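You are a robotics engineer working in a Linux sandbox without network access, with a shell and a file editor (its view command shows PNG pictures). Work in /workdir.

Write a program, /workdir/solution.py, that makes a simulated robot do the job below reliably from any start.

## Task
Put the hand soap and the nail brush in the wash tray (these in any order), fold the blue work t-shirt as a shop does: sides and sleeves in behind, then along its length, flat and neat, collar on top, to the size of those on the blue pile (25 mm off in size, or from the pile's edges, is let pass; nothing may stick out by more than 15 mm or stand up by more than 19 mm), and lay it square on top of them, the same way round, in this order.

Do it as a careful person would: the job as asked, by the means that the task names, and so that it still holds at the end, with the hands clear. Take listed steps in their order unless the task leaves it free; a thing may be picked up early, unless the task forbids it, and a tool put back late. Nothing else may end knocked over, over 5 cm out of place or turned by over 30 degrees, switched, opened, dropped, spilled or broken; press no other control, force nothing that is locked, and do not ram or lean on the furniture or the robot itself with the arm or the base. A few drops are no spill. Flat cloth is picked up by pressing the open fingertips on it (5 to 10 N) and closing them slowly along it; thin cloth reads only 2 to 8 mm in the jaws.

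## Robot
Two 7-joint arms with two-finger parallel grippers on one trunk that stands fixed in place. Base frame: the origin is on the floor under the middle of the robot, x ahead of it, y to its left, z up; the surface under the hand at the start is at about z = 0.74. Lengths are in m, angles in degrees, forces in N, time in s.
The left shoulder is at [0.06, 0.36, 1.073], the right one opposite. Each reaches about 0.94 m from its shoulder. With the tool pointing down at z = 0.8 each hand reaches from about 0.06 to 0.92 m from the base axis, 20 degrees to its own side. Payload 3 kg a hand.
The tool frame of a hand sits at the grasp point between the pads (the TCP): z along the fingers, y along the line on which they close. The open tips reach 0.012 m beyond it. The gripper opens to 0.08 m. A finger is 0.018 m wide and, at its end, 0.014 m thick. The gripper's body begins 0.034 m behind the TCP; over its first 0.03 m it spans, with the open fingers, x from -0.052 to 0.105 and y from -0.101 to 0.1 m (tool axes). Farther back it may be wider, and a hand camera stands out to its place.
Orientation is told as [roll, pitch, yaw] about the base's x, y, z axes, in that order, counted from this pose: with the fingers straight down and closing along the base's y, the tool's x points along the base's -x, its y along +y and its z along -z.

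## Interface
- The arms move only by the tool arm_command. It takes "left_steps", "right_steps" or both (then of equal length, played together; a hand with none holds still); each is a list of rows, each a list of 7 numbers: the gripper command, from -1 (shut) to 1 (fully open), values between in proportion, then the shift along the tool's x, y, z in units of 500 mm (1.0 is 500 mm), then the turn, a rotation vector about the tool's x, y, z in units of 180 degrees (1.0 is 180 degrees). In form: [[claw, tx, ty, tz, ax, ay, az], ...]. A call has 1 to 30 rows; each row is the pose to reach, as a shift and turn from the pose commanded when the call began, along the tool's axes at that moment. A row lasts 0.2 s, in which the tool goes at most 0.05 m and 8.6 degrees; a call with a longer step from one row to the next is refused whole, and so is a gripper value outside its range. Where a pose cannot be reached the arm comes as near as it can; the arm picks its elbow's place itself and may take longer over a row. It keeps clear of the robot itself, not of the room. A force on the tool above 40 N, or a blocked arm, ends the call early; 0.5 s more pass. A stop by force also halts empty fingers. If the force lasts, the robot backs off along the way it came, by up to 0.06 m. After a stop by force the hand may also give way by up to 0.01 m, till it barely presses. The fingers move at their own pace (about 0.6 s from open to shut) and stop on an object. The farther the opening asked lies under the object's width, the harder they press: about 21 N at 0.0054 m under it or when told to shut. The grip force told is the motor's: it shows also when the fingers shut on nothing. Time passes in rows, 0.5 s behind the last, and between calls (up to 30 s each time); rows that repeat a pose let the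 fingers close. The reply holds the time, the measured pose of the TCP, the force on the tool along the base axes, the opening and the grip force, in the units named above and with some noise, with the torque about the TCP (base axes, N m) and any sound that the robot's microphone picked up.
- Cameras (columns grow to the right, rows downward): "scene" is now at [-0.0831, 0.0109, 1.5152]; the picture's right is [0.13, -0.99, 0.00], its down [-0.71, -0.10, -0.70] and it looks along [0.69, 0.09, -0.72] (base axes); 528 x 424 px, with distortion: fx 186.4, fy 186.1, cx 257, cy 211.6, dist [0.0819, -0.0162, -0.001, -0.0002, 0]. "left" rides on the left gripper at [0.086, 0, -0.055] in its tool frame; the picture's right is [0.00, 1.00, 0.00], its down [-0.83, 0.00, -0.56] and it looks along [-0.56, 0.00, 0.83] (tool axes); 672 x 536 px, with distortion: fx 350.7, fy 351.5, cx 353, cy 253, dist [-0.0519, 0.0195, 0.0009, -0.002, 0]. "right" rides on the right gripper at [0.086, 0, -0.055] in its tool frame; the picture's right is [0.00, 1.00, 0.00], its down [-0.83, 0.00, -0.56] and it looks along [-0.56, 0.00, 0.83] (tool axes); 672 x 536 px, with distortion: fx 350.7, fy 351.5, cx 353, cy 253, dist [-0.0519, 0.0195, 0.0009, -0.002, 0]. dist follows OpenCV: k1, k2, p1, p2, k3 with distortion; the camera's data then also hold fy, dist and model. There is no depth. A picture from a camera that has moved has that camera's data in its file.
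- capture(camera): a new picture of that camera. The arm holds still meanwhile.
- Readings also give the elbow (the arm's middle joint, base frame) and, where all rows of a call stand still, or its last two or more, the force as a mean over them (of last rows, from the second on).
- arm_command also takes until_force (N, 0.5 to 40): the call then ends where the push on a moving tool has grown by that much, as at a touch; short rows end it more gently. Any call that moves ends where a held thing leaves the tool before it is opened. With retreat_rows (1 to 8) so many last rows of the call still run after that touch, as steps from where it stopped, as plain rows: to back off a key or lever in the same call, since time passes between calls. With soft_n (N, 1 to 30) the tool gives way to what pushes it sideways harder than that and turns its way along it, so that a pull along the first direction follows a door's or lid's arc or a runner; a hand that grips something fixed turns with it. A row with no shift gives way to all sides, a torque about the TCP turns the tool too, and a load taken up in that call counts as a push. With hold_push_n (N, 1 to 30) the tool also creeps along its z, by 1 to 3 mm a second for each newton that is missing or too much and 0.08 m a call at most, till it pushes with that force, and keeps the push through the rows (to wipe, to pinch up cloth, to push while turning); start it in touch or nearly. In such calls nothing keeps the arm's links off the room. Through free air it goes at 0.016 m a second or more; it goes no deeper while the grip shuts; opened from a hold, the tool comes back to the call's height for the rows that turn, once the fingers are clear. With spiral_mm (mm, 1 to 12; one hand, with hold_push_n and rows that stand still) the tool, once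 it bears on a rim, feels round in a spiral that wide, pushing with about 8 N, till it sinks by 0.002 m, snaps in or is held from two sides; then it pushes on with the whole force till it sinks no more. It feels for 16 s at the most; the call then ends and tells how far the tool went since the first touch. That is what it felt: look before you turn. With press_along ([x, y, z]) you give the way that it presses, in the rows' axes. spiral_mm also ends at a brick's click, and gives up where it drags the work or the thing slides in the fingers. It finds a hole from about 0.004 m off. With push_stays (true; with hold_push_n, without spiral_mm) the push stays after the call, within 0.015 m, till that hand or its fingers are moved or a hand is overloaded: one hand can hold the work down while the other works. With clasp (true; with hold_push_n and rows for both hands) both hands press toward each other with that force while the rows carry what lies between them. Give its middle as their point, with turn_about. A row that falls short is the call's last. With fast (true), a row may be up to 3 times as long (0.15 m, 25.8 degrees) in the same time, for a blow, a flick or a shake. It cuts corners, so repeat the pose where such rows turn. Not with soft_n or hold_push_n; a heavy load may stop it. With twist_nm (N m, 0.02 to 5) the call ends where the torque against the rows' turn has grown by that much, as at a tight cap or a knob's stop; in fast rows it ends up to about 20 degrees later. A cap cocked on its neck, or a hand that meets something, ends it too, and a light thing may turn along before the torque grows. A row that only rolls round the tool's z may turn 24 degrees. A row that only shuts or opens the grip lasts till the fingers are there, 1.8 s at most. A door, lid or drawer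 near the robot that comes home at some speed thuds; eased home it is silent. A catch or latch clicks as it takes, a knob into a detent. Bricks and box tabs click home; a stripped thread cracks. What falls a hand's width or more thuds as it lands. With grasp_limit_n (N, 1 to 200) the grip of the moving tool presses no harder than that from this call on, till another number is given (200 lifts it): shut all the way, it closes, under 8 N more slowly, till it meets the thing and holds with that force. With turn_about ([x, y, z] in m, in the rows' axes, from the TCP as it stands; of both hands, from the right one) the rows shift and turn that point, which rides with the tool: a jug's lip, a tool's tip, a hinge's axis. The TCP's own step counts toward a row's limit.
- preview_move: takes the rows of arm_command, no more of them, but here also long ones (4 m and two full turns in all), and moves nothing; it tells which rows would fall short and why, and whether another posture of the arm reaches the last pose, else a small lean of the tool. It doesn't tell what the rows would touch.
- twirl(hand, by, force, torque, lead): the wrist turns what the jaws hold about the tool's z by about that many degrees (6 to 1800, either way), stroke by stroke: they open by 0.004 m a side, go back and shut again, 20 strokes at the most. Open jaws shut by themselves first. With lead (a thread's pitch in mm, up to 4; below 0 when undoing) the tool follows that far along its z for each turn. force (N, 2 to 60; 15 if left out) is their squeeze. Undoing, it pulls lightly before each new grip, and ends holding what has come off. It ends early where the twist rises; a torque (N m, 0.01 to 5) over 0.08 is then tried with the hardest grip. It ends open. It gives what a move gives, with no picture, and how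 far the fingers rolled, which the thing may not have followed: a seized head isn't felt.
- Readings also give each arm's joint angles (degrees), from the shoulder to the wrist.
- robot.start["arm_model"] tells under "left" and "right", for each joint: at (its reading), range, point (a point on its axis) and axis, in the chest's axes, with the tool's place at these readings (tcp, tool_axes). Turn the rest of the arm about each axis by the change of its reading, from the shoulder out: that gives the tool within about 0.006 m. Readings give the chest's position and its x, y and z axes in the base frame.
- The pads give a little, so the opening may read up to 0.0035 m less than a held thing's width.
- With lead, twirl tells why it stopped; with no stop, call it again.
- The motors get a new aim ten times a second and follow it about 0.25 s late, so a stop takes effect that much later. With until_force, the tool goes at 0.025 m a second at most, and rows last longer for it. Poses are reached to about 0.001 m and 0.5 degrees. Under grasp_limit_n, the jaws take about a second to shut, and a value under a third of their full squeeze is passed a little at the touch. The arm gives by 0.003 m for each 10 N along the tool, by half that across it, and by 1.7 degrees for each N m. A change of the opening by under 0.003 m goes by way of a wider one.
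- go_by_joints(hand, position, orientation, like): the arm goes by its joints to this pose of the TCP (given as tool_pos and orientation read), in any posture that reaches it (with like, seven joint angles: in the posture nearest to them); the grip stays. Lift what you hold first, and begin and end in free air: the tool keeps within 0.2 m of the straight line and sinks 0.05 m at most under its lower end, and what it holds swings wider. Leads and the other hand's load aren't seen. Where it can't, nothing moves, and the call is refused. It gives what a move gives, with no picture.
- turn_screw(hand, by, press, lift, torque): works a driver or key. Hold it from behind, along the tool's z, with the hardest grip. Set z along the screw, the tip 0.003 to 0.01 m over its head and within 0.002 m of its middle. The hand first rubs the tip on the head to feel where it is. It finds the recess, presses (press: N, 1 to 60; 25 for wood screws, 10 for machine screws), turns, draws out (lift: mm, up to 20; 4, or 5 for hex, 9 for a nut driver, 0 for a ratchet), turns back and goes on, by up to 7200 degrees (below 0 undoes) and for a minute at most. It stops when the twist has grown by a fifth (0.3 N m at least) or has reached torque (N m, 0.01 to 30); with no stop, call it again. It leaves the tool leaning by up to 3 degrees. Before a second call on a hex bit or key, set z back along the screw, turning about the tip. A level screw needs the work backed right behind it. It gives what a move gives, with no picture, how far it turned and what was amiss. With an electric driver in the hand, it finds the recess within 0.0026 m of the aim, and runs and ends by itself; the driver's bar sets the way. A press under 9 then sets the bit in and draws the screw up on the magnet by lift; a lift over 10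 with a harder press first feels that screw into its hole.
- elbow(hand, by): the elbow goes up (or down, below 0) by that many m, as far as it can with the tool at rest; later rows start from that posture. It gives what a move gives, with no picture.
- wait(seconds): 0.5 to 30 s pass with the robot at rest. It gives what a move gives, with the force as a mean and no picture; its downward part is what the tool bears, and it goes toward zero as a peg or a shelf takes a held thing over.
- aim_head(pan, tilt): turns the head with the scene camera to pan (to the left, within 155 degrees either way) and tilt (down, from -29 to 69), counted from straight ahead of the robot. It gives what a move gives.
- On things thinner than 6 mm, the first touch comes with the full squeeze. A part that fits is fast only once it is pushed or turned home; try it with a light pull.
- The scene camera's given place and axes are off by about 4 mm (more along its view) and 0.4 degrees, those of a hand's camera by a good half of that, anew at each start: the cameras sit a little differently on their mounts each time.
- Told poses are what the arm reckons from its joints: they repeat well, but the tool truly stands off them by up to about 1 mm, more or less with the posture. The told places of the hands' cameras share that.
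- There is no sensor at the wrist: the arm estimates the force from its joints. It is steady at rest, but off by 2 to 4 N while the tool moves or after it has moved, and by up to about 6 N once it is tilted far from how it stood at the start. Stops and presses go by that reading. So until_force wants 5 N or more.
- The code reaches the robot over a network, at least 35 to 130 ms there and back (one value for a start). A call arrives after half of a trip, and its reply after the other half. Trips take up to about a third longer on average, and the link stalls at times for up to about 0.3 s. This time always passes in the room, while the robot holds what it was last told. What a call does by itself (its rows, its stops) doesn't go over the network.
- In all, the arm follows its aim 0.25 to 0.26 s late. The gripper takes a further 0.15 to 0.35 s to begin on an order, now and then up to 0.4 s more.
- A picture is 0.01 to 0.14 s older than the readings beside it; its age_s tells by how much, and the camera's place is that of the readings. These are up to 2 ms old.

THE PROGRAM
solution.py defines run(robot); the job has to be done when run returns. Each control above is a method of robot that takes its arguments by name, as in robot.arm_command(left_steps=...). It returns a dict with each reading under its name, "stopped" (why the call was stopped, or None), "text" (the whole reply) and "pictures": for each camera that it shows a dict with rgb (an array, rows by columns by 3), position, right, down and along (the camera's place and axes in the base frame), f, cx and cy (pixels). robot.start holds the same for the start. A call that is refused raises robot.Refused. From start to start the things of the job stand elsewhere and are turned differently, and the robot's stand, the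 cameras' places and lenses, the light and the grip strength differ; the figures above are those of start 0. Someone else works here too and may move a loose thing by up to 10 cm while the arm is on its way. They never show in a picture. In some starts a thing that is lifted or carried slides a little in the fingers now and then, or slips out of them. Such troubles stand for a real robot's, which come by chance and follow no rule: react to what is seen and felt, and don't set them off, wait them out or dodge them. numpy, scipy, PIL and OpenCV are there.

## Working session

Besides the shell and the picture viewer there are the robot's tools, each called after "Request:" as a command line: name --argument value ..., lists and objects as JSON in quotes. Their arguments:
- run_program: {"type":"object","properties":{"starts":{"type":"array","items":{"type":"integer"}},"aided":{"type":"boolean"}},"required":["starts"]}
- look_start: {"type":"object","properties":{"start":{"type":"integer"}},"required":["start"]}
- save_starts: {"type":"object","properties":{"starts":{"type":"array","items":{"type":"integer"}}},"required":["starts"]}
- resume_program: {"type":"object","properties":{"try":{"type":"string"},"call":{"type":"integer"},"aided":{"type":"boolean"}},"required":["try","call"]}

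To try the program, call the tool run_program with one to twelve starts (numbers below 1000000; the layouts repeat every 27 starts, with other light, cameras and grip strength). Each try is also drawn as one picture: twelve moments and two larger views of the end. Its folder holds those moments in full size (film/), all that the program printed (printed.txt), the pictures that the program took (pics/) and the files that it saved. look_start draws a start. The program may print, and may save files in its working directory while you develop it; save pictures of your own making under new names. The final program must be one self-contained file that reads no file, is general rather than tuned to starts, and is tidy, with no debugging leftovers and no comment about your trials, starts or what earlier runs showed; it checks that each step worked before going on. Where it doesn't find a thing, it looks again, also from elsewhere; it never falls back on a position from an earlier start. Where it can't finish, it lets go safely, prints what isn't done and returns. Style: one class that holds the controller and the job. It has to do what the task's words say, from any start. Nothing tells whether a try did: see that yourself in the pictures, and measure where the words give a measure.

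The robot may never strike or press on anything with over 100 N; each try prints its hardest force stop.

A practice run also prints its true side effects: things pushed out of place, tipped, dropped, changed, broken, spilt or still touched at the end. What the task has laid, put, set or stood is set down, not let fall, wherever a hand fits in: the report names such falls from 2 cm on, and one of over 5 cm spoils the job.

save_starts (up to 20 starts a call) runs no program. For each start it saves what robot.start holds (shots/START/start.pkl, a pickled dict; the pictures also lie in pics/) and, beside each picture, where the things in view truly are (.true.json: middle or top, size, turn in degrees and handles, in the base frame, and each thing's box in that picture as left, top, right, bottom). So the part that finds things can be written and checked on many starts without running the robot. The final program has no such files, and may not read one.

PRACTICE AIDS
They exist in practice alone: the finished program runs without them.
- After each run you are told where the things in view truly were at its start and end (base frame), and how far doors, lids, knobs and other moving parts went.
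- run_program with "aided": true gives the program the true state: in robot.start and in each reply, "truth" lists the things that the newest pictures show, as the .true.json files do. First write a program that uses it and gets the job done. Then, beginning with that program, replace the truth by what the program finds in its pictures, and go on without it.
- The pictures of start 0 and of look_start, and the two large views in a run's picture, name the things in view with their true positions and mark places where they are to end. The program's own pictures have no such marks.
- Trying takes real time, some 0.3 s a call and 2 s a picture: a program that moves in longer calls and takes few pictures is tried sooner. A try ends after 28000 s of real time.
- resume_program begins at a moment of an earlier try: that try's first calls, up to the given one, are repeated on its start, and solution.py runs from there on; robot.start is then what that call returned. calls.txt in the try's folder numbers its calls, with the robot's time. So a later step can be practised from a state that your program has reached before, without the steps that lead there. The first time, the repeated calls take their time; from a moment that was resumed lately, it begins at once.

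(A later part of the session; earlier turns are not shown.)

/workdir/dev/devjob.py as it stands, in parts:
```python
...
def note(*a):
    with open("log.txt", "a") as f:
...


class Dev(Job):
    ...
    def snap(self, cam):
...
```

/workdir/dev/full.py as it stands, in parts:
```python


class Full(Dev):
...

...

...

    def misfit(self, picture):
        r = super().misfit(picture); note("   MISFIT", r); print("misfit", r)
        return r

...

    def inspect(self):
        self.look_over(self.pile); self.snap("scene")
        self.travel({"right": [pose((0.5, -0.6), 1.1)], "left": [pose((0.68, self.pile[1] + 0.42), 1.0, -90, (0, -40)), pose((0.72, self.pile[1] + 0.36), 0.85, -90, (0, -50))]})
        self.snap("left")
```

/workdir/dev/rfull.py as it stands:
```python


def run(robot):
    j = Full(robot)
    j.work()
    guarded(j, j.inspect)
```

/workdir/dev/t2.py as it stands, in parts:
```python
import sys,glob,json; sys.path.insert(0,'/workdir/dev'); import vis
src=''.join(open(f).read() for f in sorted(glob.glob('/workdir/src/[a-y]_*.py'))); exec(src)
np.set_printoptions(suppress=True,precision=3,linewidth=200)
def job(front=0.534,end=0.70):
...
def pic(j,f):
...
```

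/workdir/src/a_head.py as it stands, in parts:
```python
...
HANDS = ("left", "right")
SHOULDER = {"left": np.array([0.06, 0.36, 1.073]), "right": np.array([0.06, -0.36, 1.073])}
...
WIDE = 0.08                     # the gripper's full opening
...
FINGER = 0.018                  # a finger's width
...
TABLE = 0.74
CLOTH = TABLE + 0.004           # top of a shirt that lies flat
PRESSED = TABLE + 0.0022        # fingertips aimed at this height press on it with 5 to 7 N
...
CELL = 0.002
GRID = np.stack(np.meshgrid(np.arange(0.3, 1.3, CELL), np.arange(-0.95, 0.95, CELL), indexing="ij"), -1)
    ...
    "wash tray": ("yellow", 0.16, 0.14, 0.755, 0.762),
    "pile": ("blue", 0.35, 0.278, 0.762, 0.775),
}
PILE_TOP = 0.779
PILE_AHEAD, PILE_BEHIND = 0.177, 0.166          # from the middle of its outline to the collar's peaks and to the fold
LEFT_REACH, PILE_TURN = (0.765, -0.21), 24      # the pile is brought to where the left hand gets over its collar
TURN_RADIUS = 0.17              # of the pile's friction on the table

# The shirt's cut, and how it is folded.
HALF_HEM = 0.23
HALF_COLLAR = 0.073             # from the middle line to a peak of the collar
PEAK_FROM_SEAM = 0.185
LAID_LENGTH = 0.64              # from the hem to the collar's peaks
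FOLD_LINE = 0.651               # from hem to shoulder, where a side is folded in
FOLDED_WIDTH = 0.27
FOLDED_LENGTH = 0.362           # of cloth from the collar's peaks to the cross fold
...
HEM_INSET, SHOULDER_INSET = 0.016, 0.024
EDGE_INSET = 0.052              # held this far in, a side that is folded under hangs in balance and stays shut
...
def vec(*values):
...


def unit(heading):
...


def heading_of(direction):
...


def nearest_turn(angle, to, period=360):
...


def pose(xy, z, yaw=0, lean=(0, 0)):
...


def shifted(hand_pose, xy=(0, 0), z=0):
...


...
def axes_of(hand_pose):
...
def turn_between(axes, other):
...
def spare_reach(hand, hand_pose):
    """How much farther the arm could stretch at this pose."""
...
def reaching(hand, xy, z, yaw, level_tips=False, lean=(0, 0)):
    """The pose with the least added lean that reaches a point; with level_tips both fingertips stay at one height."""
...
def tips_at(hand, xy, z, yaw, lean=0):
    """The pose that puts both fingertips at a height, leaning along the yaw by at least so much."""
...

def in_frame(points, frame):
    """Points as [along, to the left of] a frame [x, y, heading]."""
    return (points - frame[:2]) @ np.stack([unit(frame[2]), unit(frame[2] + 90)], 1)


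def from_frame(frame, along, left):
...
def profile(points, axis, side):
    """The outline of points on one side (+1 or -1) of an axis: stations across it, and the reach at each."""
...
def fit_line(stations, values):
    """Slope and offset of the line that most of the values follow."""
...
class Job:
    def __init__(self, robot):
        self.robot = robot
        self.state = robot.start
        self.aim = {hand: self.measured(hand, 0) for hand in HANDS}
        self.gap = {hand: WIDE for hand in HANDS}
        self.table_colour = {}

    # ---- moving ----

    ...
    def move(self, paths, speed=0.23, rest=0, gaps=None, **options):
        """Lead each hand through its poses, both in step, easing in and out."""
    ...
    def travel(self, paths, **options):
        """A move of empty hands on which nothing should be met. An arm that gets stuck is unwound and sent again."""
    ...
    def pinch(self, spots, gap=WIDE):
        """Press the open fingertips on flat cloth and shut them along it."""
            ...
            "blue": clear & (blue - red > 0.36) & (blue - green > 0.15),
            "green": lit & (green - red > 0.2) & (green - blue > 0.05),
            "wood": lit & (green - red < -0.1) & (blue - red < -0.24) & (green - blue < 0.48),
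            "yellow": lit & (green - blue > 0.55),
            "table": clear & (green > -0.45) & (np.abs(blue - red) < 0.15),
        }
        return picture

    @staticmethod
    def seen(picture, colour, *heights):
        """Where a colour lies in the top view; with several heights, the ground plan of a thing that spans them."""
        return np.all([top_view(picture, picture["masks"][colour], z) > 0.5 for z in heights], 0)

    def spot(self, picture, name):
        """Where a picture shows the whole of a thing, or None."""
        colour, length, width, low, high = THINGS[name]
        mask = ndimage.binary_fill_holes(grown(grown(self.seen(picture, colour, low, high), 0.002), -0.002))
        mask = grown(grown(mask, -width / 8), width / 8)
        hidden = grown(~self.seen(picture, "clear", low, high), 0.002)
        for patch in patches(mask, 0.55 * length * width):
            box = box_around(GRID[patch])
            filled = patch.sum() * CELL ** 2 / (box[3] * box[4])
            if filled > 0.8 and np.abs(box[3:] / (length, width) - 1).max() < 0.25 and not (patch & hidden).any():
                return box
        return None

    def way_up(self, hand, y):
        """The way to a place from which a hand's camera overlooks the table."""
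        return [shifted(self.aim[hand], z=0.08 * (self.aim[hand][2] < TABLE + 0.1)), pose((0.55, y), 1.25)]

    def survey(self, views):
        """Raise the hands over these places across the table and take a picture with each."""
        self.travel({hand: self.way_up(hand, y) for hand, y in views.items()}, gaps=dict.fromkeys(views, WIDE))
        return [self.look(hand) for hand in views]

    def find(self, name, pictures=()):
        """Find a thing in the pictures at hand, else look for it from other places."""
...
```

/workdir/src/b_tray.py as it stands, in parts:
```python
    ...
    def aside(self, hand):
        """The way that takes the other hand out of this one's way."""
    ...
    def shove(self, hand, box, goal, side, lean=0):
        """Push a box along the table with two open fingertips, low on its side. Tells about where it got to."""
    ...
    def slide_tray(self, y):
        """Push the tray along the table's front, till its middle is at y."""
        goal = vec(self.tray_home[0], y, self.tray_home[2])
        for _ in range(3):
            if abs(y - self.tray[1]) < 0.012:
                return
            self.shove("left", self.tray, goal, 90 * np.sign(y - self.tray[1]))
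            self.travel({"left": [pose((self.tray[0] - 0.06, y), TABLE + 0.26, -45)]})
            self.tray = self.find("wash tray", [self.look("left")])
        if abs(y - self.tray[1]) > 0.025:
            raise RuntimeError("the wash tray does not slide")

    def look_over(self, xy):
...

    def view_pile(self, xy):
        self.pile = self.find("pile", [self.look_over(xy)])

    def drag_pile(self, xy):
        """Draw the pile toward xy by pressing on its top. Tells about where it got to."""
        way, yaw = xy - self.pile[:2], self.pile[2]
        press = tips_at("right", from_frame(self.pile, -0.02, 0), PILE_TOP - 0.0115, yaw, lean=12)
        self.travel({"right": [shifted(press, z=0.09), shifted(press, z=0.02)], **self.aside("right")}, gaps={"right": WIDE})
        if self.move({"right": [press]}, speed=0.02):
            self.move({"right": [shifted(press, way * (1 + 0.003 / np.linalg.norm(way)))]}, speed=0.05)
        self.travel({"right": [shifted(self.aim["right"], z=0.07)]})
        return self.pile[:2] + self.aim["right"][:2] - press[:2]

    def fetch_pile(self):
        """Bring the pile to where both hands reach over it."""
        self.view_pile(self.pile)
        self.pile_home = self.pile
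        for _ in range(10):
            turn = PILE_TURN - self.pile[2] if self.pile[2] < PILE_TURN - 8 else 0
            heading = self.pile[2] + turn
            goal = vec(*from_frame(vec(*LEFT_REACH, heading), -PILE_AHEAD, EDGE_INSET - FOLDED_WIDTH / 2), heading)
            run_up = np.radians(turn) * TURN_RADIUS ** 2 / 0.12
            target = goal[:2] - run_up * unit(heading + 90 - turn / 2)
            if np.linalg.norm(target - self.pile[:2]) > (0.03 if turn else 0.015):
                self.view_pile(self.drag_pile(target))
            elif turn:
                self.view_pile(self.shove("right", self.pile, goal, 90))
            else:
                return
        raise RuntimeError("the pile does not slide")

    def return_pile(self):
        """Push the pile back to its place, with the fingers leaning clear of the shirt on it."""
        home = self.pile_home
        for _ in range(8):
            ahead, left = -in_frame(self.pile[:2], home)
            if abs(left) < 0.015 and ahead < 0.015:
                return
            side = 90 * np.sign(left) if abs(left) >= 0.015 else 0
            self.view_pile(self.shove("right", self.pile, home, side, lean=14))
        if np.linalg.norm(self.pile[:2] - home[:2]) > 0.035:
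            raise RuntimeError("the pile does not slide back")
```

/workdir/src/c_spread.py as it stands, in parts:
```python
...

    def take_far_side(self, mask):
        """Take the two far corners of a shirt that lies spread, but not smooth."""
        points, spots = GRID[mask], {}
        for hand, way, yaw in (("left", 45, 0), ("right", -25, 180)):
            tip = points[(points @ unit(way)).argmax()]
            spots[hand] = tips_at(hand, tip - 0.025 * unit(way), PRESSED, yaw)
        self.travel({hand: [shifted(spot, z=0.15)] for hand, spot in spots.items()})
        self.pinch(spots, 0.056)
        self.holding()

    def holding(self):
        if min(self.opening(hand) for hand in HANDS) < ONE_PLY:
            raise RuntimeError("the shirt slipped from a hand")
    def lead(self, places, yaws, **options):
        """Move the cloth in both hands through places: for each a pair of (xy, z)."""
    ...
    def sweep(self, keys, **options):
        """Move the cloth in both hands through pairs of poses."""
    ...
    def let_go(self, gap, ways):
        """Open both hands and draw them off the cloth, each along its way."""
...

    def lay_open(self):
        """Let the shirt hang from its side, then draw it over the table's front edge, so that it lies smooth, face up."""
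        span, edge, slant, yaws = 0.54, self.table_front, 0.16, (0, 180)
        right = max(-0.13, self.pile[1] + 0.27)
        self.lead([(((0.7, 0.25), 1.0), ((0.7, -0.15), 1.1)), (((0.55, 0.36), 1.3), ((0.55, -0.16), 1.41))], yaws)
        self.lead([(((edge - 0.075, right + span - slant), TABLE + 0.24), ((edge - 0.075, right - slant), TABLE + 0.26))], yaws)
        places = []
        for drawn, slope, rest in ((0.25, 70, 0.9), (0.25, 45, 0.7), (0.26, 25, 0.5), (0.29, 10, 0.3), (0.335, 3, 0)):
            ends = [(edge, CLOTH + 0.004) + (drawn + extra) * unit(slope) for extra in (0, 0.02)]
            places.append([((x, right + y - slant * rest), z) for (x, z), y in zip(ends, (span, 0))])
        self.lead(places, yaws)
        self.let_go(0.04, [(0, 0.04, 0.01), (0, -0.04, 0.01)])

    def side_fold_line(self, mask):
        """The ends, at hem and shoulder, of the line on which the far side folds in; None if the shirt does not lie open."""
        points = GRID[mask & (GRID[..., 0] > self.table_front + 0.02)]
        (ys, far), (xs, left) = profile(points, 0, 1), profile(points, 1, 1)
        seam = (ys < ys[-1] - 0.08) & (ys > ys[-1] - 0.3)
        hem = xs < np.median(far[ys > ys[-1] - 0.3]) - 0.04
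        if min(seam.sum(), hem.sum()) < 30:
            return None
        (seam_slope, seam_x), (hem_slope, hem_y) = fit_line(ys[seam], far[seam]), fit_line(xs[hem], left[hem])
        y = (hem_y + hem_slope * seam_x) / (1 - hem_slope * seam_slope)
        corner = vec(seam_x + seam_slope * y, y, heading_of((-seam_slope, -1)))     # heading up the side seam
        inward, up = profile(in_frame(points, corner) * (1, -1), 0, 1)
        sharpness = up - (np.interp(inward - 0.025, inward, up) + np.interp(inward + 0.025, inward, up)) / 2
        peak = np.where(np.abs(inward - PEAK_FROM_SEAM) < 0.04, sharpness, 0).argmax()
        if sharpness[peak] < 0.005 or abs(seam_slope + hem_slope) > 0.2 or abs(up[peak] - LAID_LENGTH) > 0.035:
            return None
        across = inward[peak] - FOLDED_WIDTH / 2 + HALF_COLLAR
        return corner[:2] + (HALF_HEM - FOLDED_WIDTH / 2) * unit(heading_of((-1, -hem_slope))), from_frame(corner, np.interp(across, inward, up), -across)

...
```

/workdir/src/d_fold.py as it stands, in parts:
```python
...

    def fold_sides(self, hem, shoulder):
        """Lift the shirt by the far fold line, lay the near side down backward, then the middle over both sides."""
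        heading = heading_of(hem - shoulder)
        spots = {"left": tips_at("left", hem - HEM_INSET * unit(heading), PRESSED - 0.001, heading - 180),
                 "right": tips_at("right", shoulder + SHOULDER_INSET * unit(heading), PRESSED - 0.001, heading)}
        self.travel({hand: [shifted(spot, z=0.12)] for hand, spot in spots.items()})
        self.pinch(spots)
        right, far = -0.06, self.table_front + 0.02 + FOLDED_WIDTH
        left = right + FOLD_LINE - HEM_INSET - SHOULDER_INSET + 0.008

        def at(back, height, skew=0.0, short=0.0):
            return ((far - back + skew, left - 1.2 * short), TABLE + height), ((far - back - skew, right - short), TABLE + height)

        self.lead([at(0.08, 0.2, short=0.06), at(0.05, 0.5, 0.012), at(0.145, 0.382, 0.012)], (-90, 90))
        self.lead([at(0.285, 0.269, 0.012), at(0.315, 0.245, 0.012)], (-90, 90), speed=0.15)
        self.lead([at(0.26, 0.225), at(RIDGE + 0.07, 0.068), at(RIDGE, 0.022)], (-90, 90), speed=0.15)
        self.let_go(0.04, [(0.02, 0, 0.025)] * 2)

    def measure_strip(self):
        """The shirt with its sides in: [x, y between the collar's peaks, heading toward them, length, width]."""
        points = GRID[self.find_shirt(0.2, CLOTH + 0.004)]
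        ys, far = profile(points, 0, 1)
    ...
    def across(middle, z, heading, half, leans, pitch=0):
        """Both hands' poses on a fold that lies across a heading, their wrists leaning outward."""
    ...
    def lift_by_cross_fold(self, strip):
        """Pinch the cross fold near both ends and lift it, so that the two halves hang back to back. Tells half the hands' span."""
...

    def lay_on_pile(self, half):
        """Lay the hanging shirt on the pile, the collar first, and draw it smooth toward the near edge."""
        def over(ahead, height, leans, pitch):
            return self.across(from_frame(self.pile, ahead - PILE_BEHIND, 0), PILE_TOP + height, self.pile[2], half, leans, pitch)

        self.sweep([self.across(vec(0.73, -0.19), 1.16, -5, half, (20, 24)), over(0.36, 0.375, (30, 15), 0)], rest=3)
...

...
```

View /workdir/tmp/a.png

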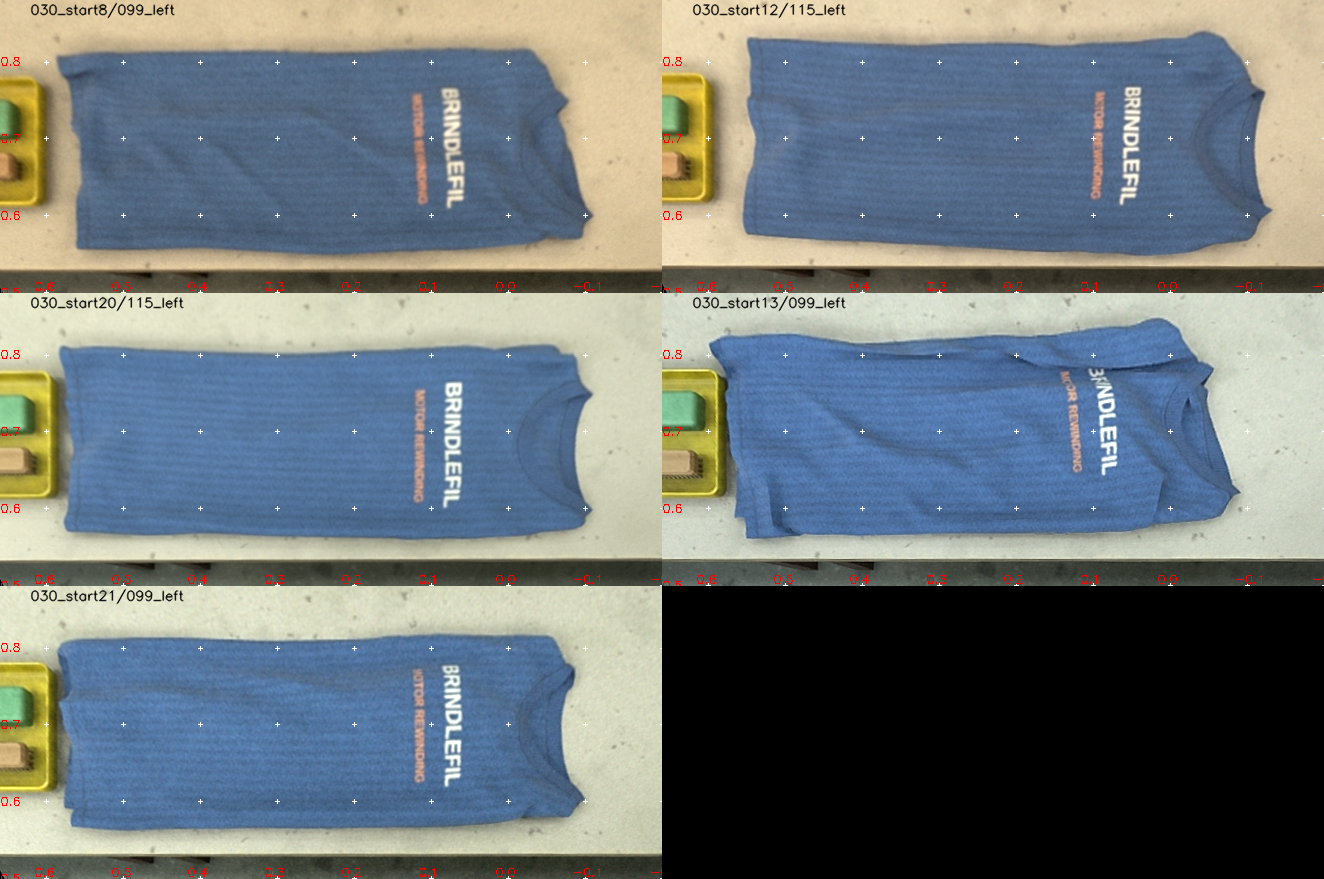

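```bash
cd /workdir; cat > dev/t6.py <<'EOF'
import sys; sys.path.insert(0,'/workdir/dev')
from t2 import *
j=job()
half=0.083
for dx,dy,h in [(0,0,24),(0.02,0,24),(0.035,0,24),(0,-0.02,24),(0,-0.035,24),(0.025,-0.025,24),(0,0,14),(0,0,32),(-0.03,0,24),(0.05,0,24)]:
    j.pile=vec(0.637+dx,-0.358+dy,h,0.35,0.27)
    def over(ahead, height, leans, pitch):
        return j.across(from_frame(j.pile, ahead - PILE_BEHIND, 0), PILE_TOP + height, j.pile[2], half, leans, pitch)
    keys=[over(0.36, 0.375, (30, 15), 0),over(0.35, 0.34, (30, 15), 0), over(0.19, 0.2, (30, 20), 15), over(0.07, 0.075, (30, 24), 30),over(0.02, 0.03, (30, 24), 45)]
    print(dx,dy,h,[ (round(spare_reach('left',k['left']),3),round(np.hypot(*k['left'][4:]))) for k in keys])
EOF
python dev/t6.py; for s in 8 12 20 13 21; do echo $s; grep -A2 "pinch>grip\|lead>sweep" runs/030_start$s/log.txt | grep "^  " | tail -8 | cut -c1-100; done; grep -h STRIP runs/029*/log.txt
```

```text
0 0 24 [(np.float64(0.012), 56), (np.float64(0.012), 51), (np.float64(0.057), 34), (np.float64(0.077), 42), (np.float64(0.063), 54)]
0.02 0 24 [(np.float64(0.01), 72), (np.float64(0.011), 60), (np.float64(0.044), 34), (np.float64(0.067), 42), (np.float64(0.055), 54)]
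0.035 0 24 [(np.float64(-0.001), 117), (np.float64(0.006), 115), (np.float64(0.034), 34), (np.float64(0.059), 42), (np.float64(0.049), 54)]
0 -0.02 24 [(np.float64(0.011), 66), (np.float64(0.012), 58), (np.float64(0.042), 34), (np.float64(0.059), 42), (np.float64(0.045), 54)]
0 -0.035 24 [(np.float64(0.004), 74), (np.float64(0.01), 68), (np.float64(0.03), 34), (np.float64(0.046), 42), (np.float64(0.032), 54)]
0.025 -0.025 24 [(np.float64(-0.009), 117), (np.float64(-0.002), 72), (np.float64(0.022), 34), (np.float64(0.043), 42), (np.float64(0.031), 54)]
0 0 14 [(np.float64(-0.01), 76), (np.float64(-0.002), 74), (np.float64(0.049), 34), (np.float64(0.098), 42), (np.float64(0.1), 54)]
0 0 32 [(np.float64(0.011), 41), (np.float64(0.012), 38), (np.float64(0.06), 34), (np.float64(0.054), 42), (np.float64(0.027), 54)]
-0.03 0 24 [(np.float64(0.011), 45), (np.float64(0.014), 41), (np.float64(0.076), 34), (np.float64(0.091), 42), (np.float64(0.074), 54)]
0.05 0 24 [(np.float64(-0.014), 117), (np.float64(-0.006), 115), (np.float64(0.024), 34), (np.float64(0.051), 42), (np.float64(0.043), 54)]
8
      l [0.792 0.399 0.755] [-98.   0.  -0.] op 0.0043 F [0.7, 1.8, 5.2] 
      r [ 0.714 -0.149  0.756] [82.  0.  0.] op 0.0049 F [-1.3, 0.0, 5.3] 
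      l [0.689 0.555 1.122] [-90.  -0.   0.] op 0.0041 F [0.1, -4.1, -0.1] 
      r [ 0.661 -0.058  1.124] [90.  0.  0.] op 0.0049 F [-0.2, 4.6, -2.1] 
      l [0.517 0.557 0.985] [-90.  -0.   0.] op 0.0041 F [1.0, -3.4, -0.1] 
      r [ 0.493 -0.058  0.987] [90.  0. -0.] op 0.0049 F [-1.6, 5.8, -1.8] 
      l [0.781 0.555 0.762] [-90.  -0.   0.] op 0.0041 F [0.7, -3.3, 1.5] 
      r [ 0.779 -0.058  0.765] [90.  0.  0.] op 0.0049 F [-2.7, 6.0, 1.6]  OFF [-0.001  0.002  0.003
12
      l [0.773 0.4   0.755] [-94.   0.  -0.] op 0.0046 F [-1.4, -2.2, 4.8] 
      r [ 0.733 -0.138  0.756] [86. -0.  0.] op 0.0043 F [-1.4, -1.1, 5.0] 
      l [0.691 0.558 1.122] [-90.   0.  -0.] op 0.0046 F [0.5, -6.0, 1.1] 
      r [ 0.668 -0.059  1.125] [90.  0.  0.] op 0.0041 F [0.1, 3.1, -0.4] 
      l [0.522 0.559 0.985] [-90.   0.  -0.] op 0.0046 F [1.1, -5.5, 1.2] 
      r [ 0.498 -0.059  0.988] [90.  0.  0.] op 0.0041 F [0.0, 3.3, 0.3] 
      l [0.784 0.558 0.762] [-90.   0.  -0.] op 0.0046 F [-2.4, -4.3, -0.2] 
      r [ 0.784 -0.059  0.765] [90.  0.  0.] op 0.0041 F [0.3, 2.1, 1.4] 
20
      l [0.776 0.402 0.755] [-95.  -0.   0.] op 0.0042 F [0.4, -0.4, 5.5] 
      r [ 0.72  -0.159  0.755] [84. -0.  0.] op 0.0062 F [-1.2, -0.6, 2.7] 
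      l [0.692 0.558 1.122] [-90.  -0.   0.] op 0.0042 F [-0.3, -0.6, -0.6] 
      r [ 0.668 -0.06   1.124] [90.  0.  0.] op 0.006 F [1.6, 1.1, 0.3] 
      l [0.522 0.558 0.985] [-90.  -0.   0.] op 0.0042 F [0.9, 0.2, 0.3] 
      r [ 0.498 -0.059  0.987] [90.  0.  0.] op 0.006 F [0.7, 0.6, -1.4] 
      l [0.784 0.559 0.762] [-90.  -0.   0.] op 0.0042 F [1.7, -0.4, -0.1] 
      r [ 0.785 -0.058  0.764] [90.  0.  0.] op 0.006 F [0.5, -0.6, 0.4] 
13
      l [0.771 0.357 0.757] [-96.   0.   0.] op 0.0043 F [-0.4, -0.1, 7.0] 
      r [ 0.715 -0.168  0.756] [84.  0.  0.] op 0.0038 F [-0.2, -0.1, 5.0] 
      l [0.692 0.555 1.122] [-91.  -0.  -0.] op 0.0043 F [-0.1, -8.5, -0.1] 
      r [ 0.665 -0.057  1.124] [90.  0.  0.] op 0.0038 F [0.7, 9.5, 0.1]  OFF [-0.002  0.003  0.002 
      l [0.521 0.557 0.984] [-91.  -0.  -0.] op 0.0043 F [0.5, -8.7, 0.5] 
      r [ 0.496 -0.056  0.986] [90.  0.  0.] op 0.0038 F [1.5, 9.4, -0.9]  OFF [-0.001  0.004  0.001
      l [0.784 0.555 0.762] [-90.  -0.  -0.] op 0.0043 F [-0.7, -7.9, 1.2] 
      r [ 0.783 -0.056  0.765] [90.  0.  0.] op 0.0038 F [0.0, 8.1, 0.7]  OFF [-0.001  0.004  0.003 
21
      l [0.779 0.362 0.758] [-99.  -0.  -0.] op 0.007 F [-2.9, -1.0, 9.1]  OFF [ 0.001  0.     0.004
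        q [-26.2, 62.8, 34.6, 78.8, -40.3, 51.1, -79.4]
      l [0.689 0.56  1.123] [-90.  -0.   0.] op 0.0061 F [0.8, -2.8, -0.1] 
      r [ 0.664 -0.058  1.123] [90.  0. -0.] op 0.0049 F [-1.5, 4.4, 2.5] 
      l [0.519 0.56  0.985] [-90.   0.  -0.] op 0.0061 F [0.1, -3.1, 1.2] 
      r [ 0.494 -0.058  0.985] [90.  0. -0.] op 0.0049 F [0.3, 3.2, 2.9] 
      l [0.782 0.558 0.762] [-90.  -0.  -0.] op 0.0064 F [0.5, -2.6, 1.3] 
      r [ 0.782 -0.059  0.763] [90.  0. -0.] op 0.0049 F [-3.1, 3.8, 3.3] 
   STRIP [  0.69   -0.101 -89.512   0.68    0.254]
   STRIP [  0.694  -0.14  -89.127   0.707   0.261]
   STRIP [  0.66   -0.114 -91.011   0.709   0.241]
   STRIP [  0.683  -0.137 -88.731   0.724   0.266]
```

```bash
cd /workdir; cp -r src tmp/src_v1; python - <<'EOF'
import re
def sub(path, old, new):
    s=open(path).read(); assert s.count(old)==1,(path,old,s.count(old)); open(path,'w').write(s.replace(old,new))
def func(path, name, new):
    s=open(path).read()
    m=re.search(r'(    @staticmethod\n)?    def '+name+r'\(.*?(?=\n    (def |@static|# ----)|\Z)', s, re.S)
    open(path,'w').write(s[:m.start()]+new.strip('\n')+'\n'+s[m.end():])
A,B,C,D=['src/'+f for f in ('a_head.py','b_tray.py','c_spread.py','d_fold.py')]
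sub(A,'''    "pile": ("blue", 0.35, 0.278, 0.762, 0.775),
''','''    "pile": ("blue", 0.35, 0.278, 0.762, 0.775),
    "pile with the shirt": ("blue", 0.36, 0.29, 0.762, 0.8),
''')
sub(A,'(0.765, -0.21), 24 ','(0.765, -0.21), 27 ')
sub(A,'HALF_HEM = 0.23\n','HALF_HEM = 0.223\n')
sub(A,'FOLD_LINE = 0.651               # from hem to shoulder, where a side is folded in\n','TAUT, STRETCH = 1.8, 1 / 230    # the pull that keeps a held line straight, and how far it gives for each newton\n')
sub(A,'''def in_frame(''','''def box_along_edges(points, heading):
    """The box around points that is turned as their straight sides and near edge are."""
    local, slopes = in_frame(points, vec(0, 0, heading)), []
    for axis, side in ((1, 1), (1, -1), (0, -1)):
        stations, reach = profile(local, axis, side)
        inner = slice(len(stations) // 8, -len(stations) // 5)
        slopes.append(fit_line(stations[inner], reach[inner])[0] * (1 if axis else -1))
    frame = vec(0, 0, heading + np.degrees(np.mean(slopes)))
    low, high = np.percentile(in_frame(points, frame), (0.1, 99.9), axis=0)
    return vec(*from_frame(frame, *(low + high) / 2), frame[2], *(high - low + CELL))


def in_frame(''')
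sub(A,'''                return box
        return None''','''                return box_along_edges(GRID[patch], box[2]) if colour == "blue" else box
        return None''')
func(B,'stroke','''
    @staticmethod
    def stroke(hand, box, goal, side, lean, share):
        """The poses that push a box toward its goal, at side degrees from its heading; off centre, so that it turns too."""
        frame = vec(*box[:2], box[2] + side)
        (depth, width), goal_depth = (box[3:5], goal[3]) if side == 0 else (box[4:2:-1], goal[4])
        length = (goal[:2] - box[:2]) @ unit(goal[2] + side)
        most = share * np.degrees(length * max(width / 2 - 0.055, 0) / TURN_RADIUS ** 2)
        turn = np.clip(goal[2] - box[2], -most, most)
        off_centre = -np.radians(turn) / length * TURN_RADIUS ** 2
        length /= np.cos(np.radians(goal[2] - box[2] - turn / 2))
        yaw = frame[2] if hand == "right" else nearest_turn(frame[2], -45, 180)
        path = []
        for part in (0, 0, 0.3, 0.7, 1):
            now = vec(*frame[:2] + part * length * unit(frame[2] + part * turn / 2), frame[2] + part * turn)
            behind = (goal_depth / 2 if path else depth / 2 + 0.02) + FINGER / 2 + lean * 0.0002
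            path.append(pose(from_frame(now, -behind, off_centre), TABLE + 0.0155, yaw + part * turn, lean * unit(now[2])))
        return path
''')
sub(B,'goal = vec(self.tray_home[0], y, self.tray_home[2])','goal = vec(self.tray_home[0], y, *self.tray_home[2:])')
func(B,'view_pile','''
    def view_pile(self, xy):
        self.pile = self.find(self.pile_name, [self.look_over(xy)])
''')
func(B,'drag_pile','''
    def drag_pile(self, xy):
        """Draw the pile toward xy by pressing on its top. Tells about where it got to."""
        way, yaw = xy - self.pile[:2], self.pile[2]
        press = tips_at("right", from_frame(self.pile, -0.02, 0), PILE_TOP - 0.007, yaw, lean=12)
        self.travel({"right": [shifted(press, z=0.09), shifted(press, z=0.015)], **self.aside("right")}, gaps={"right": WIDE})
        idle = self.state["right_force"][2]
        if self.move({"right": [press]}, speed=0.02):
            missing = DRAG_PRESS - (self.state["right_force"][2] - idle)
            press = shifted(press, z=-np.clip(missing * PILE_GIVE, -0.002, 0.005))
            self.move({"right": [press, shifted(press, way * (1 + 0.003 / np.linalg.norm(way)))]}, speed=0.05)
        self.travel({"right": [shifted(self.aim["right"], z=0.07)]})
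        return self.pile[:2] + self.aim["right"][:2] - press[:2]
''')
sub(A,'TURN_RADIUS = 0.17 ','DRAG_PRESS, PILE_GIVE = 13.5, 1 / 2300          # the press that draws the pile along, and how far it sinks for each newton\nTURN_RADIUS = 0.17 ')
sub(A,'PILE_AHEAD, PILE_BEHIND = 0.177, 0.166 ','PILE_SIZE = (0.343, 0.272)\nPILE_AHEAD, PILE_BEHIND = 0.177, 0.166 ')
sub(A,'        self.table_colour = {}\n','        self.table_colour = {}\n        self.pile_name = "pile"\n')
func(B,'fetch_pile','''
    def fetch_pile(self):
        """Bring the pile to where both hands reach over it: draw it near, then push it in from the side, turning it."""
        self.view_pile(self.pile)
        self.pile_home = vec(*self.pile[:3], *PILE_SIZE)
        goal = vec(*from_frame(vec(*LEFT_REACH, PILE_TURN), -PILE_AHEAD, EDGE_INSET - FOLDED_WIDTH / 2), PILE_TURN, *PILE_SIZE)
        for _ in range(4):
            turn = max(PILE_TURN - self.pile[2], 5)
            run_up = goal[:2] - np.radians(turn) * TURN_RADIUS ** 2 / 0.115 * unit(PILE_TURN + 90 - turn / 2)
            if np.linalg.norm(run_up - self.pile[:2]) < 0.03:
                break
            self.view_pile(self.drag_pile(run_up))
        for _ in range(3):
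            self.view_pile(self.shove("right", self.pile, goal, 90))
            if min(spare_reach(hand, place) for key in self.way_onto_pile(FOLDED_WIDTH / 2 - EDGE_INSET) for hand, place in key.items()) > 0.003:
                return
            goal[:2] = self.pile[:2] + max(0.02, -in_frame(self.pile[:2], goal)[1]) * unit(PILE_TURN + 90)
        raise RuntimeError("the pile does not slide")
''')
func(B,'return_pile','''
    def return_pile(self):
        """Push the pile back to its place, with the fingers leaning clear of the shirt on it."""
        home = self.pile_home
        for count in range(7):
            ahead, left = -in_frame(self.pile[:2], home)
            slack = 0.012 if count < 3 else 0.022
            if abs(left) < slack and ahead < slack:
                return
            side = 90 * np.sign(left) if abs(left) >= max(slack, ahead / 4) else 0
            self.view_pile(self.shove("right", self.pile, home, side, lean=14 if side else 10))
        if np.linalg.norm(self.pile[:2] - home[:2]) > 0.035:
            raise RuntimeError("the pile does not slide back")
''')
func(C,'take_far_side','''
    def take_far_side(self, mask):
        """Take the two far corners of a shirt that lies spread, but not smooth."""
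        spots = {}
        for hand, way, yaw in (("left", 45, 0), ("right", -25, 180)):
            points = GRID[mask & (np.linalg.norm(GRID - SHOULDER[hand][:2], axis=-1) < 0.87)]
            tip = points[(points @ unit(way)).argmax()]
            spots[hand] = tips_at(hand, points[np.linalg.norm(points - tip, axis=1) < 0.04].mean(0), PRESSED, yaw)
        self.travel({hand: [shifted(spot, z=0.15)] for hand, spot in spots.items()})
        self.pinch(spots, 0.056)
        self.holding()
''')
func(C,'lay_open','''
    def tension(self):
        """How hard the cloth between the hands pulls on them."""
        line = self.aim["left"][:3] - self.aim["right"][:3]
        return (vec(*self.state["right_force"]) - self.state["left_force"]) @ line / np.linalg.norm(line) / 2

    def lay_open(self):
        """Let the shirt hang from its side, then draw it over the table's front edge, so that it lies smooth, face up."""
        span, edge, slant, yaws = 0.525, self.table_front, 0.19, (0, 180)
        left = max(-0.13, self.pile[1] + 0.27) + span

        def hang(x, y, z, dip=0.0):
            return ((x, y), z + dip / 2), ((x, y - np.sqrt(span ** 2 - dip ** 2)), z - dip / 2)

        self.lead([(((0.7, 0.25), 1.0), ((0.7, -0.15), 1.1)), hang(0.55, 0.36, 1.33, -0.06)], yaws)
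        # With the sleeve held low, the collar falls free of the body.
        self.lead([hang(edge - 0.09, left - slant, 1.2), hang(edge - 0.09, left - slant, 1.08, 0.215)], yaws, rest=3)
        self.lead([hang(edge - 0.075, left - slant, TABLE + 0.25, -0.01)], yaws)
        places = []
        for drawn, slope, rest in ((0.26, 70, 0.9), (0.26, 45, 0.7), (0.27, 25, 0.5), (0.3, 10, 0.3), (0.345, 3, 0)):
            ends = [(edge, CLOTH + 0.004) + (drawn + extra) * unit(slope) for extra in (-0.007, 0.007)]
            places.append([((x, left + y - slant * rest), z) for (x, z), y in zip(ends, (0, -span))])
        self.lead(places, yaws)
        self.let_go(0.04, [(0, 0.04, 0.01), (0, -0.04, 0.01)])
''')
sub(C,'abs(seam_slope + hem_slope) > 0.2 ','abs(seam_slope + hem_slope) > 0.25 ')
func(D,'fold_sides','''
    def fold_sides(self, hem, shoulder):
        """Lift the shirt by the far fold line, lay the near side down backward, then the middle over both sides."""
        heading, yaws = heading_of(hem - shoulder), (-90, 90)
        spots = {"left": tips_at("left", hem - HEM_INSET * unit(heading), PRESSED - 0.001, heading - 180),
                 "right": tips_at("right", shoulder + SHOULDER_INSET * unit(heading), PRESSED - 0.001, heading)}
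        self.travel({hand: [shifted(spot, z=0.12)] for hand, spot in spots.items()})
        self.pinch(spots)
        span = np.linalg.norm(hem - shoulder) + 0.014

        def at(ahead, height, skew=0.0, middle=0.25, slack=0.0):
            return [((self.table_front + ahead + side * skew, middle + side * (span - slack) / 2), TABLE + height) for side in (1, -1)]

        self.lead([at(0.21, 0.2, middle=0.19, slack=0.012), at(0.24, 0.51, 0.012)], yaws, rest=2)
        span += np.clip((TAUT - self.tension()) * STRETCH, -0.03, 0.008)
        self.lead([at(0.145, 0.4, 0.012)], yaws)
        span += np.clip((TAUT - self.tension()) * STRETCH, -0.008, 0.006)
        self.lead([at(0.005, 0.287, 0.012), at(-0.025, 0.263, 0.012)], yaws, speed=0.15)
        self.lead([at(0.03, 0.243), at(0.19, 0.072), at(0.265, 0.022, slack=0.004)], yaws, speed=0.15)
        self.let_go(0.04, [(0.02, 0, 0.025)] * 2)
''')
func(D,'lay_on_pile','''
    def way_onto_pile(self, half):
        """The poses that lay the hanging shirt on the pile, the collar first, and draw it smooth toward the near edge."""
        return [self.across(from_frame(self.pile, ahead - PILE_BEHIND, 0), PILE_TOP + height, self.pile[2], half, leans, pitch)
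                for ahead, height, leans, pitch in ((0.36, 0.375, (30, 15), 0), (0.35, 0.34, (30, 15), 0), (0.19, 0.2, (30, 20), 15),
                                                    (0.07, 0.075, (30, 24), 30), (0.02, 0.03, (30, 24), 45))]

    def lay_on_pile(self, half):
        above, *way = self.way_onto_pile(half)
        self.sweep([self.across(vec(0.73, -0.19), 1.16, -5, half, (20, 24)), above], rest=3)
        self.pile_name = "pile with the shirt"
        self.sweep(way, speed=0.14)
        self.let_go(0.026, [-axes_of(self.aim[hand])[:, 2] * (0.045, 0.045, 0.022) for hand in HANDS])
''')
EOF
cat > dev/t7.py <<'EOF'
import sys,re; sys.path.insert(0,'/workdir/dev')
from t2 import *
import os
for d in sys.argv[1:]:
    pics=[f for f in sorted(glob.glob(d+'/pics/*.png')) if not os.path.basename(f).startswith('000_')]
    k=-1; j=job(); laid=False; true=None
    for l in open(d+'/log.txt'):
        if l.startswith('#') and ' pic ' in l: k+=1; true=None
        m=re.search(r'true pile \[([\d.-]+), ([\d.-]+), [\d.]+\] ([\d.-]+)',l)
        if m and true is None: true=vec(*map(float,m.groups()))
        if 'MISFIT' in l: laid=True
        if 'spot pile' in l and true is not None and 'right' in pics[k]:
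            b=j.spot(pic(j,pics[k]),'pile with the shirt' if laid else 'pile')
            print(pics[k][5:], laid, true, None if b is None else (in_frame(b[:2],true), round(b[2]-true[2],1), b[3:]))
EOF
python dev/t7.py runs/029_start{1,4,25,26}
```

```text
(no output)
```

```bash
cd /workdir; grep -B3 "spot pile" runs/029_start1/log.txt | cut -c1-140 | head -30; grep -c "true pile" runs/029_start1/log.txt runs/031_start1/log.txt; python dev/t7.py runs/031_start{1,2} | cut -c1-150 | head -24
```

```text
#2 pic left {'own_corners': [[0.737, 0.151, 0.75], [0.764, 0.064, 0.741], [0.823, 0.102, 0.741], [0.798, 0.022, 0.784]], 'neck': [0.762, 0.0
#3 pic right {'own_corners': [[0.737, 0.151, 0.75], [0.764, 0.064, 0.741], [0.823, 0.102, 0.741], [0.798, 0.022, 0.784]], 'neck': [0.762, 0.
   spot wash tray [0.691 0.327 0.    0.159 0.139]
   spot pile [ 0.804 -0.416  0.     0.353  0.281]
--
#79 t=155.1 r=905 view_pile>look_over  
      r [ 0.579 -0.416  1.251] [0. 0. 0.] op 0.0801 F [0.4, -0.6, 1.5] 
#80 pic right {'own_corners': [[0.766, 0.571, 0.752], [0.637, 0.558, 0.742], [0.722, 0.06, 0.741], [0.634, 0.038, 0.754]], 'neck': [0.677, -
   spot pile [ 0.804 -0.416  0.     0.353  0.281]
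--
#85 t=169.9 r=931 view_pile>look_over  
      r [ 0.456 -0.457  1.25 ] [-0.  0. -0.] op 0.0801 F [1.0, -0.3, 0.8] 
#86 pic right {'own_corners': [[0.766, 0.571, 0.752], [0.637, 0.558, 0.742], [0.722, 0.06, 0.741], [0.634, 0.038, 0.754]], 'neck': [0.677, -
   spot pile [ 0.658 -0.457  0.     0.353  0.283]
--
#91 t=184.8 r=949 view_pile>look_over  
      r [ 0.487 -0.295  1.249] [-0. -0. -0.] op 0.0801 F [0.3, -0.5, 0.4] 
#92 pic right {'own_corners': [[0.766, 0.571, 0.752], [0.637, 0.558, 0.742], [0.722, 0.06, 0.741], [0.634, 0.038, 0.754]], 'neck': [0.677, -
   spot pile [ 0.628 -0.359 26.565  0.355  0.28 ]
--
#97 t=196.8 r=964 view_pile>look_over  
      r [ 0.444 -0.365  1.248] [-0.  0.  0.] op 0.0801 F [0.1, -0.9, 0.5] 
#98 pic right {'own_corners': [[0.766, 0.571, 0.752], [0.637, 0.558, 0.742], [0.722, 0.06, 0.741], [0.634, 0.038, 0.754]], 'neck': [0.677, -
   spot pile [ 0.642 -0.363 26.565  0.355  0.28 ]
--
#120 t=252.5 r=1358 view_pile>look_over  
      r [ 0.465 -0.387  1.249] [ 0.  0. -0.] op 0.0798 F [0.7, -0.5, -1.1] 
#121 pic right {'own_corners': [[0.755, -0.274, 0.791], [0.799, -0.439, 0.795], [0.729, -0.364, 0.788], [0.746, -0.395, 0.801]], 'neck': [0.
   spot pile [ 0.661 -0.386 21.909  0.375  0.293]
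--
runs/029_start1/log.txt:12
runs/031_start1/log.txt:4
```

```bash
cd /workdir; grep -n "true pile" -B1 runs/029_start1/log.txt | cut -c1-60 | head -40; sed -i 's/ and true is not None and/ and/; s/print(pics.*/print(pics[k][5:], laid, l.strip()[10:], "NEW", b)/' dev/t7.py; python dev/t7.py runs/029_start{1,25} | cut -c1-150
```

```text
14-#5 pic left {'own_corners': [[0.737, 0.151, 0.75], [0.764
15:      true pile [0.821, -0.409, 0.769] 0.0
--
44-#18 pic right {'own_corners': [[0.737, 0.151, 0.75], [0.7
45:      true pile [0.821, -0.409, 0.769] 0.0
--
63-#26 pic right {'own_corners': [[0.737, 0.151, 0.75], [0.7
64:      true pile [0.821, -0.409, 0.769] 0.0
--
69-#28 pic left {'own_corners': [[0.737, 0.151, 0.75], [0.76
70:      true pile [0.821, -0.409, 0.769] 0.0
--
122-#51 pic left {'own_corners': [[0.737, 0.15, 0.75], [0.76
123:      true pile [0.821, -0.409, 0.769] 0.0
--
138-#58 pic scene {'own_corners': [[0.484, 0.261, 0.971], [0
139:      true pile [0.821, -0.409, 0.769] 0.0
--
143-#60 pic scene {'own_corners': [[0.895, 0.418, 0.759], [0
144:      true pile [0.821, -0.409, 0.769] 0.0
--
179-#74 pic scene {'own_corners': [[0.77, 0.577, 0.746], [0.
180:      true pile [0.821, -0.409, 0.769] 0.0
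--
258-#106 pic scene {'own_corners': [[0.739, -0.039, 0.826], 
259:      true pile [0.657, -0.354, 0.769] 27.0
--
263-#108 pic scene {'own_corners': [[0.795, -0.228, 0.845], 
264:      true pile [0.657, -0.354, 0.769] 27.0
--
268-#110 pic scene {'own_corners': [[0.738, -0.245, 0.791], 
269:      true pile [0.657, -0.354, 0.769] 27.0
--
360-#151 pic left {'own_corners': [[0.928, -0.342, 0.791], [
361:      true pile [0.809, -0.408, 0.769] 3.0
029_start1/pics/003_right.png False [ 0.804 -0.416  0.     0.353  0.281] NEW [ 0.803 -0.413 -1.287  0.35   0.281]
029_start1/pics/100_right.png False [ 0.804 -0.416  0.     0.353  0.281] NEW [ 0.803 -0.414 -1.313  0.351  0.281]
029_start1/pics/107_right.png False [ 0.658 -0.457  0.     0.353  0.283] NEW [ 0.658 -0.454 -1.213  0.351  0.282]
029_start1/pics/115_right.png False [ 0.628 -0.359 26.565  0.355  0.28 ] NEW [ 0.628 -0.358 25.538  0.352  0.28 ]
029_start1/pics/122_right.png False [ 0.642 -0.363 26.565  0.355  0.28 ] NEW [ 0.641 -0.362 25.714  0.352  0.279]
029_start1/pics/147_right.png True [ 0.661 -0.386 21.909  0.375  0.293] NEW [ 0.648 -0.383 19.969  0.351  0.277]
029_start1/pics/154_right.png True [ 0.664 -0.414 12.995  0.374  0.292] NEW [ 0.654 -0.412 11.189  0.35   0.276]
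029_start1/pics/161_right.png True [ 0.801 -0.389  4.456  0.376  0.292] NEW [ 0.79  -0.385  2.812  0.35   0.277]
029_start1/pics/168_right.png True [ 0.804 -0.418  3.504  0.376  0.289] NEW [ 0.793 -0.415  1.645  0.351  0.275]
029_start25/pics/003_right.png False [ 0.835 -0.417 13.392  0.351  0.278] NEW [ 0.834 -0.417 13.102  0.348  0.276]
029_start25/pics/100_right.png False [ 0.836 -0.417 13.134  0.352  0.28 ] NEW [ 0.835 -0.418 13.188  0.348  0.276]
029_start25/pics/108_right.png False [ 0.65  -0.402 14.036  0.352  0.28 ] NEW [ 0.649 -0.401 13.311  0.348  0.277]
029_start25/pics/115_right.png False [ 0.627 -0.352 27.474  0.353  0.277] NEW [ 0.626 -0.353 27.01   0.35   0.276]
029_start25/pics/122_right.png False [ 0.631 -0.354 27.474  0.353  0.277] NEW [ 0.63  -0.355 27.206  0.35   0.276]
029_start25/pics/128_right.png False [ 0.631 -0.354 27.242  0.353  0.277] NEW [ 0.63  -0.355 27.148  0.349  0.275]
029_start25/pics/134_right.png False [ 0.631 -0.354 27.392  0.352  0.277] NEW [ 0.63  -0.355 27.205  0.349  0.276]
029_start25/pics/140_right.png False [ 0.631 -0.354 27.229  0.353  0.277] NEW [ 0.63  -0.355 26.904  0.349  0.276]
029_start25/pics/145_right.png False [ 0.631 -0.354 27.553  0.353  0.277] NEW [ 0.63  -0.355 27.112  0.35   0.276]
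029_start25/pics/152_right.png False [ 0.632 -0.355 27.897  0.353  0.277] NEW [ 0.631 -0.355 27.211  0.349  0.276]
029_start25/pics/159_right.png False [ 0.649 -0.365 29.002  0.352  0.277] NEW [ 0.648 -0.363 27.484  0.348  0.276]
029_start25/pics/184_right.png True [ 0.661 -0.367 26.565  0.374  0.308] NEW [ 0.648 -0.367 26.39   0.349  0.29 ]
029_start25/pics/191_right.png True [ 0.664 -0.378 25.408  0.373  0.306] NEW [ 0.65  -0.375 23.549  0.348  0.289]
029_start25/pics/198_right.png True [ 0.683 -0.435  9.462  0.373  0.303] NEW [ 0.671 -0.437 10.526  0.348  0.286]
029_start25/pics/204_right.png True [ 0.682 -0.439 11.31   0.374  0.303] NEW [ 0.67  -0.441 11.963  0.349  0.286]
029_start25/pics/211_right.png True [ 0.836 -0.415 16.928  0.375  0.306] NEW [ 0.822 -0.411 14.962  0.346  0.288]
```

```bash
cd /workdir; python - <<'EOF'
def sub(path, old, new):
    s=open(path).read(); assert s.count(old)==1,(path,old,s.count(old)); open(path,'w').write(s.replace(old,new))
A,B,C,D=['src/'+f for f in ('a_head.py','b_tray.py','c_spread.py','d_fold.py')]
sub(A,'PILE_SIZE = (0.343, 0.272)\n','')
sub(B,'self.pile_home = vec(*self.pile[:3], *PILE_SIZE)','self.pile_home = self.pile')
sub(B,'PILE_TURN, *PILE_SIZE)','PILE_TURN, *self.pile[3:])')
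sub('dev/full.py','''        self.look_over(self.pile); self.snap("scene")
        self.travel({"right": [pose((0.5, -0.6), 1.1)], "left": [pose((0.68, self.pile[1] + 0.42), 1.0, -90, (0, -40)), pose((0.72, self.pile[1] + 0.36), 0.85, -90, (0, -50))]})
        self.snap("left")
''','''        self.look_over(self.pile); note("   FINAL"); self.snap("scene")
        for dx in (-0.13, -0.06, 0.01):
            self.travel({"right": [reaching("right", self.pile[:2] + (dx, -0.02), 1.08, 90, lean=vec(0, -14))]})
            self.snap("right"); note("   STEREO")
''')
sub('dev/full.py','''    def misfit(''','''    def tension(self):
        r = super().tension(); note("   TENSION", r)
        return r

    def misfit(''')
EOF
cat > dev/edit.py <<'EOF'
import re
def sub(path, old, new):
    s=open(path).read(); assert s.count(old)==1,(path,old,s.count(old)); open(path,'w').write(s.replace(old,new))
def func(path, name, new):
    s=open(path).read()
    m=re.search(r'(    @staticmethod\n)?    def '+name+r'\(.*?(?=\n    (def |@static|# ----)|\Z)', s, re.S)
    open(path,'w').write(s[:m.start()]+new.strip('\n')+'\n'+s[m.end():])
A,B,C,D=['/workdir/src/'+f for f in ('a_head.py','b_tray.py','c_spread.py','d_fold.py')]
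EOF
cat > dev/dry.py <<'EOF'
# dry run of the cloth steps with a fake robot: checks row limits and reach
import sys; sys.path.insert(0,'/workdir/dev')
from t2 import *
class Fake:
    Refused=KeyError
    def __init__(s):
        s.start={'left_tool_pos':[0.55,0.2,1.25],'right_tool_pos':[0.55,-0.4,1.25],'left_orientation':[0,0,0],'right_orientation':[0,0,0]}
class Dry(Job):
    def play(self, rows, **o):
        import traceback
        who=[f.name for f in traceback.extract_stack()[:-1] if f.name not in ('play','move','travel','<module>','sweep','lead')]
        for h in rows:
            ps=[self.aim[h]]+[p for p,g in rows[h]]
            st=max(np.linalg.norm(b[:3]-a[:3]) for a,b in zip(ps,ps[1:])); tn=max(np.degrees(np.linalg.norm(turn_between(axes_of(a),axes_of(b)))) for a,b in zip(ps,ps[1:]))
            sp=min(spare_reach(h,p) for p in ps)
            if st>0.05 or tn>8.6 or sp<0.003: print(who,h,'step',round(st,3),'turn',round(tn,1),'spare',round(sp,3),ps[-1])
            self.aim[h],self.gap[h]=rows[h][-1]
        self.rows=getattr(self,'rows',0)+len(ps)+1.5
        self.state={'stopped':None,'left_opening':0.005,'right_opening':0.005,'left_force':[0,0,0],'right_force':[0,0,0]}
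        return True
def fresh():
    j=Dry(Fake()); j.table_front=0.534; j.table_end=0.7; j.pile=vec(0.8,-0.42,0,0.35,0.28); return j
if __name__=='__main__':
    j=fresh(); j.aim={'left':pose((0.74,0.15),0.76),'right':pose((0.77,-0.15),0.89,180)}
    j.lay_open(); j.fold_sides(vec(0.78,0.41),vec(0.72,-0.17))
    j.pile=vec(0.645,-0.365,27,0.35,0.28)
    j.lay_on_pile(j.lift_by_cross_fold(vec(0.69,-0.11,-90,0.68,0.275))); print(j.rows*0.2)
EOF
python dev/dry.py; dev/mk2.sh dev/which.py dev/full.py dev/rfull.py
```

```text
['fold_sides', 'let_go'] right step 0.033 turn 0.0 spare -0.002 [ 0.819 -0.053  0.852 90.     3.695  1.533]
['lift_by_cross_fold'] right step 0.03 turn 7.4 spare 0.003 [ 0.604  0.002  0.876  0.    24.     0.   ]
65.4
```

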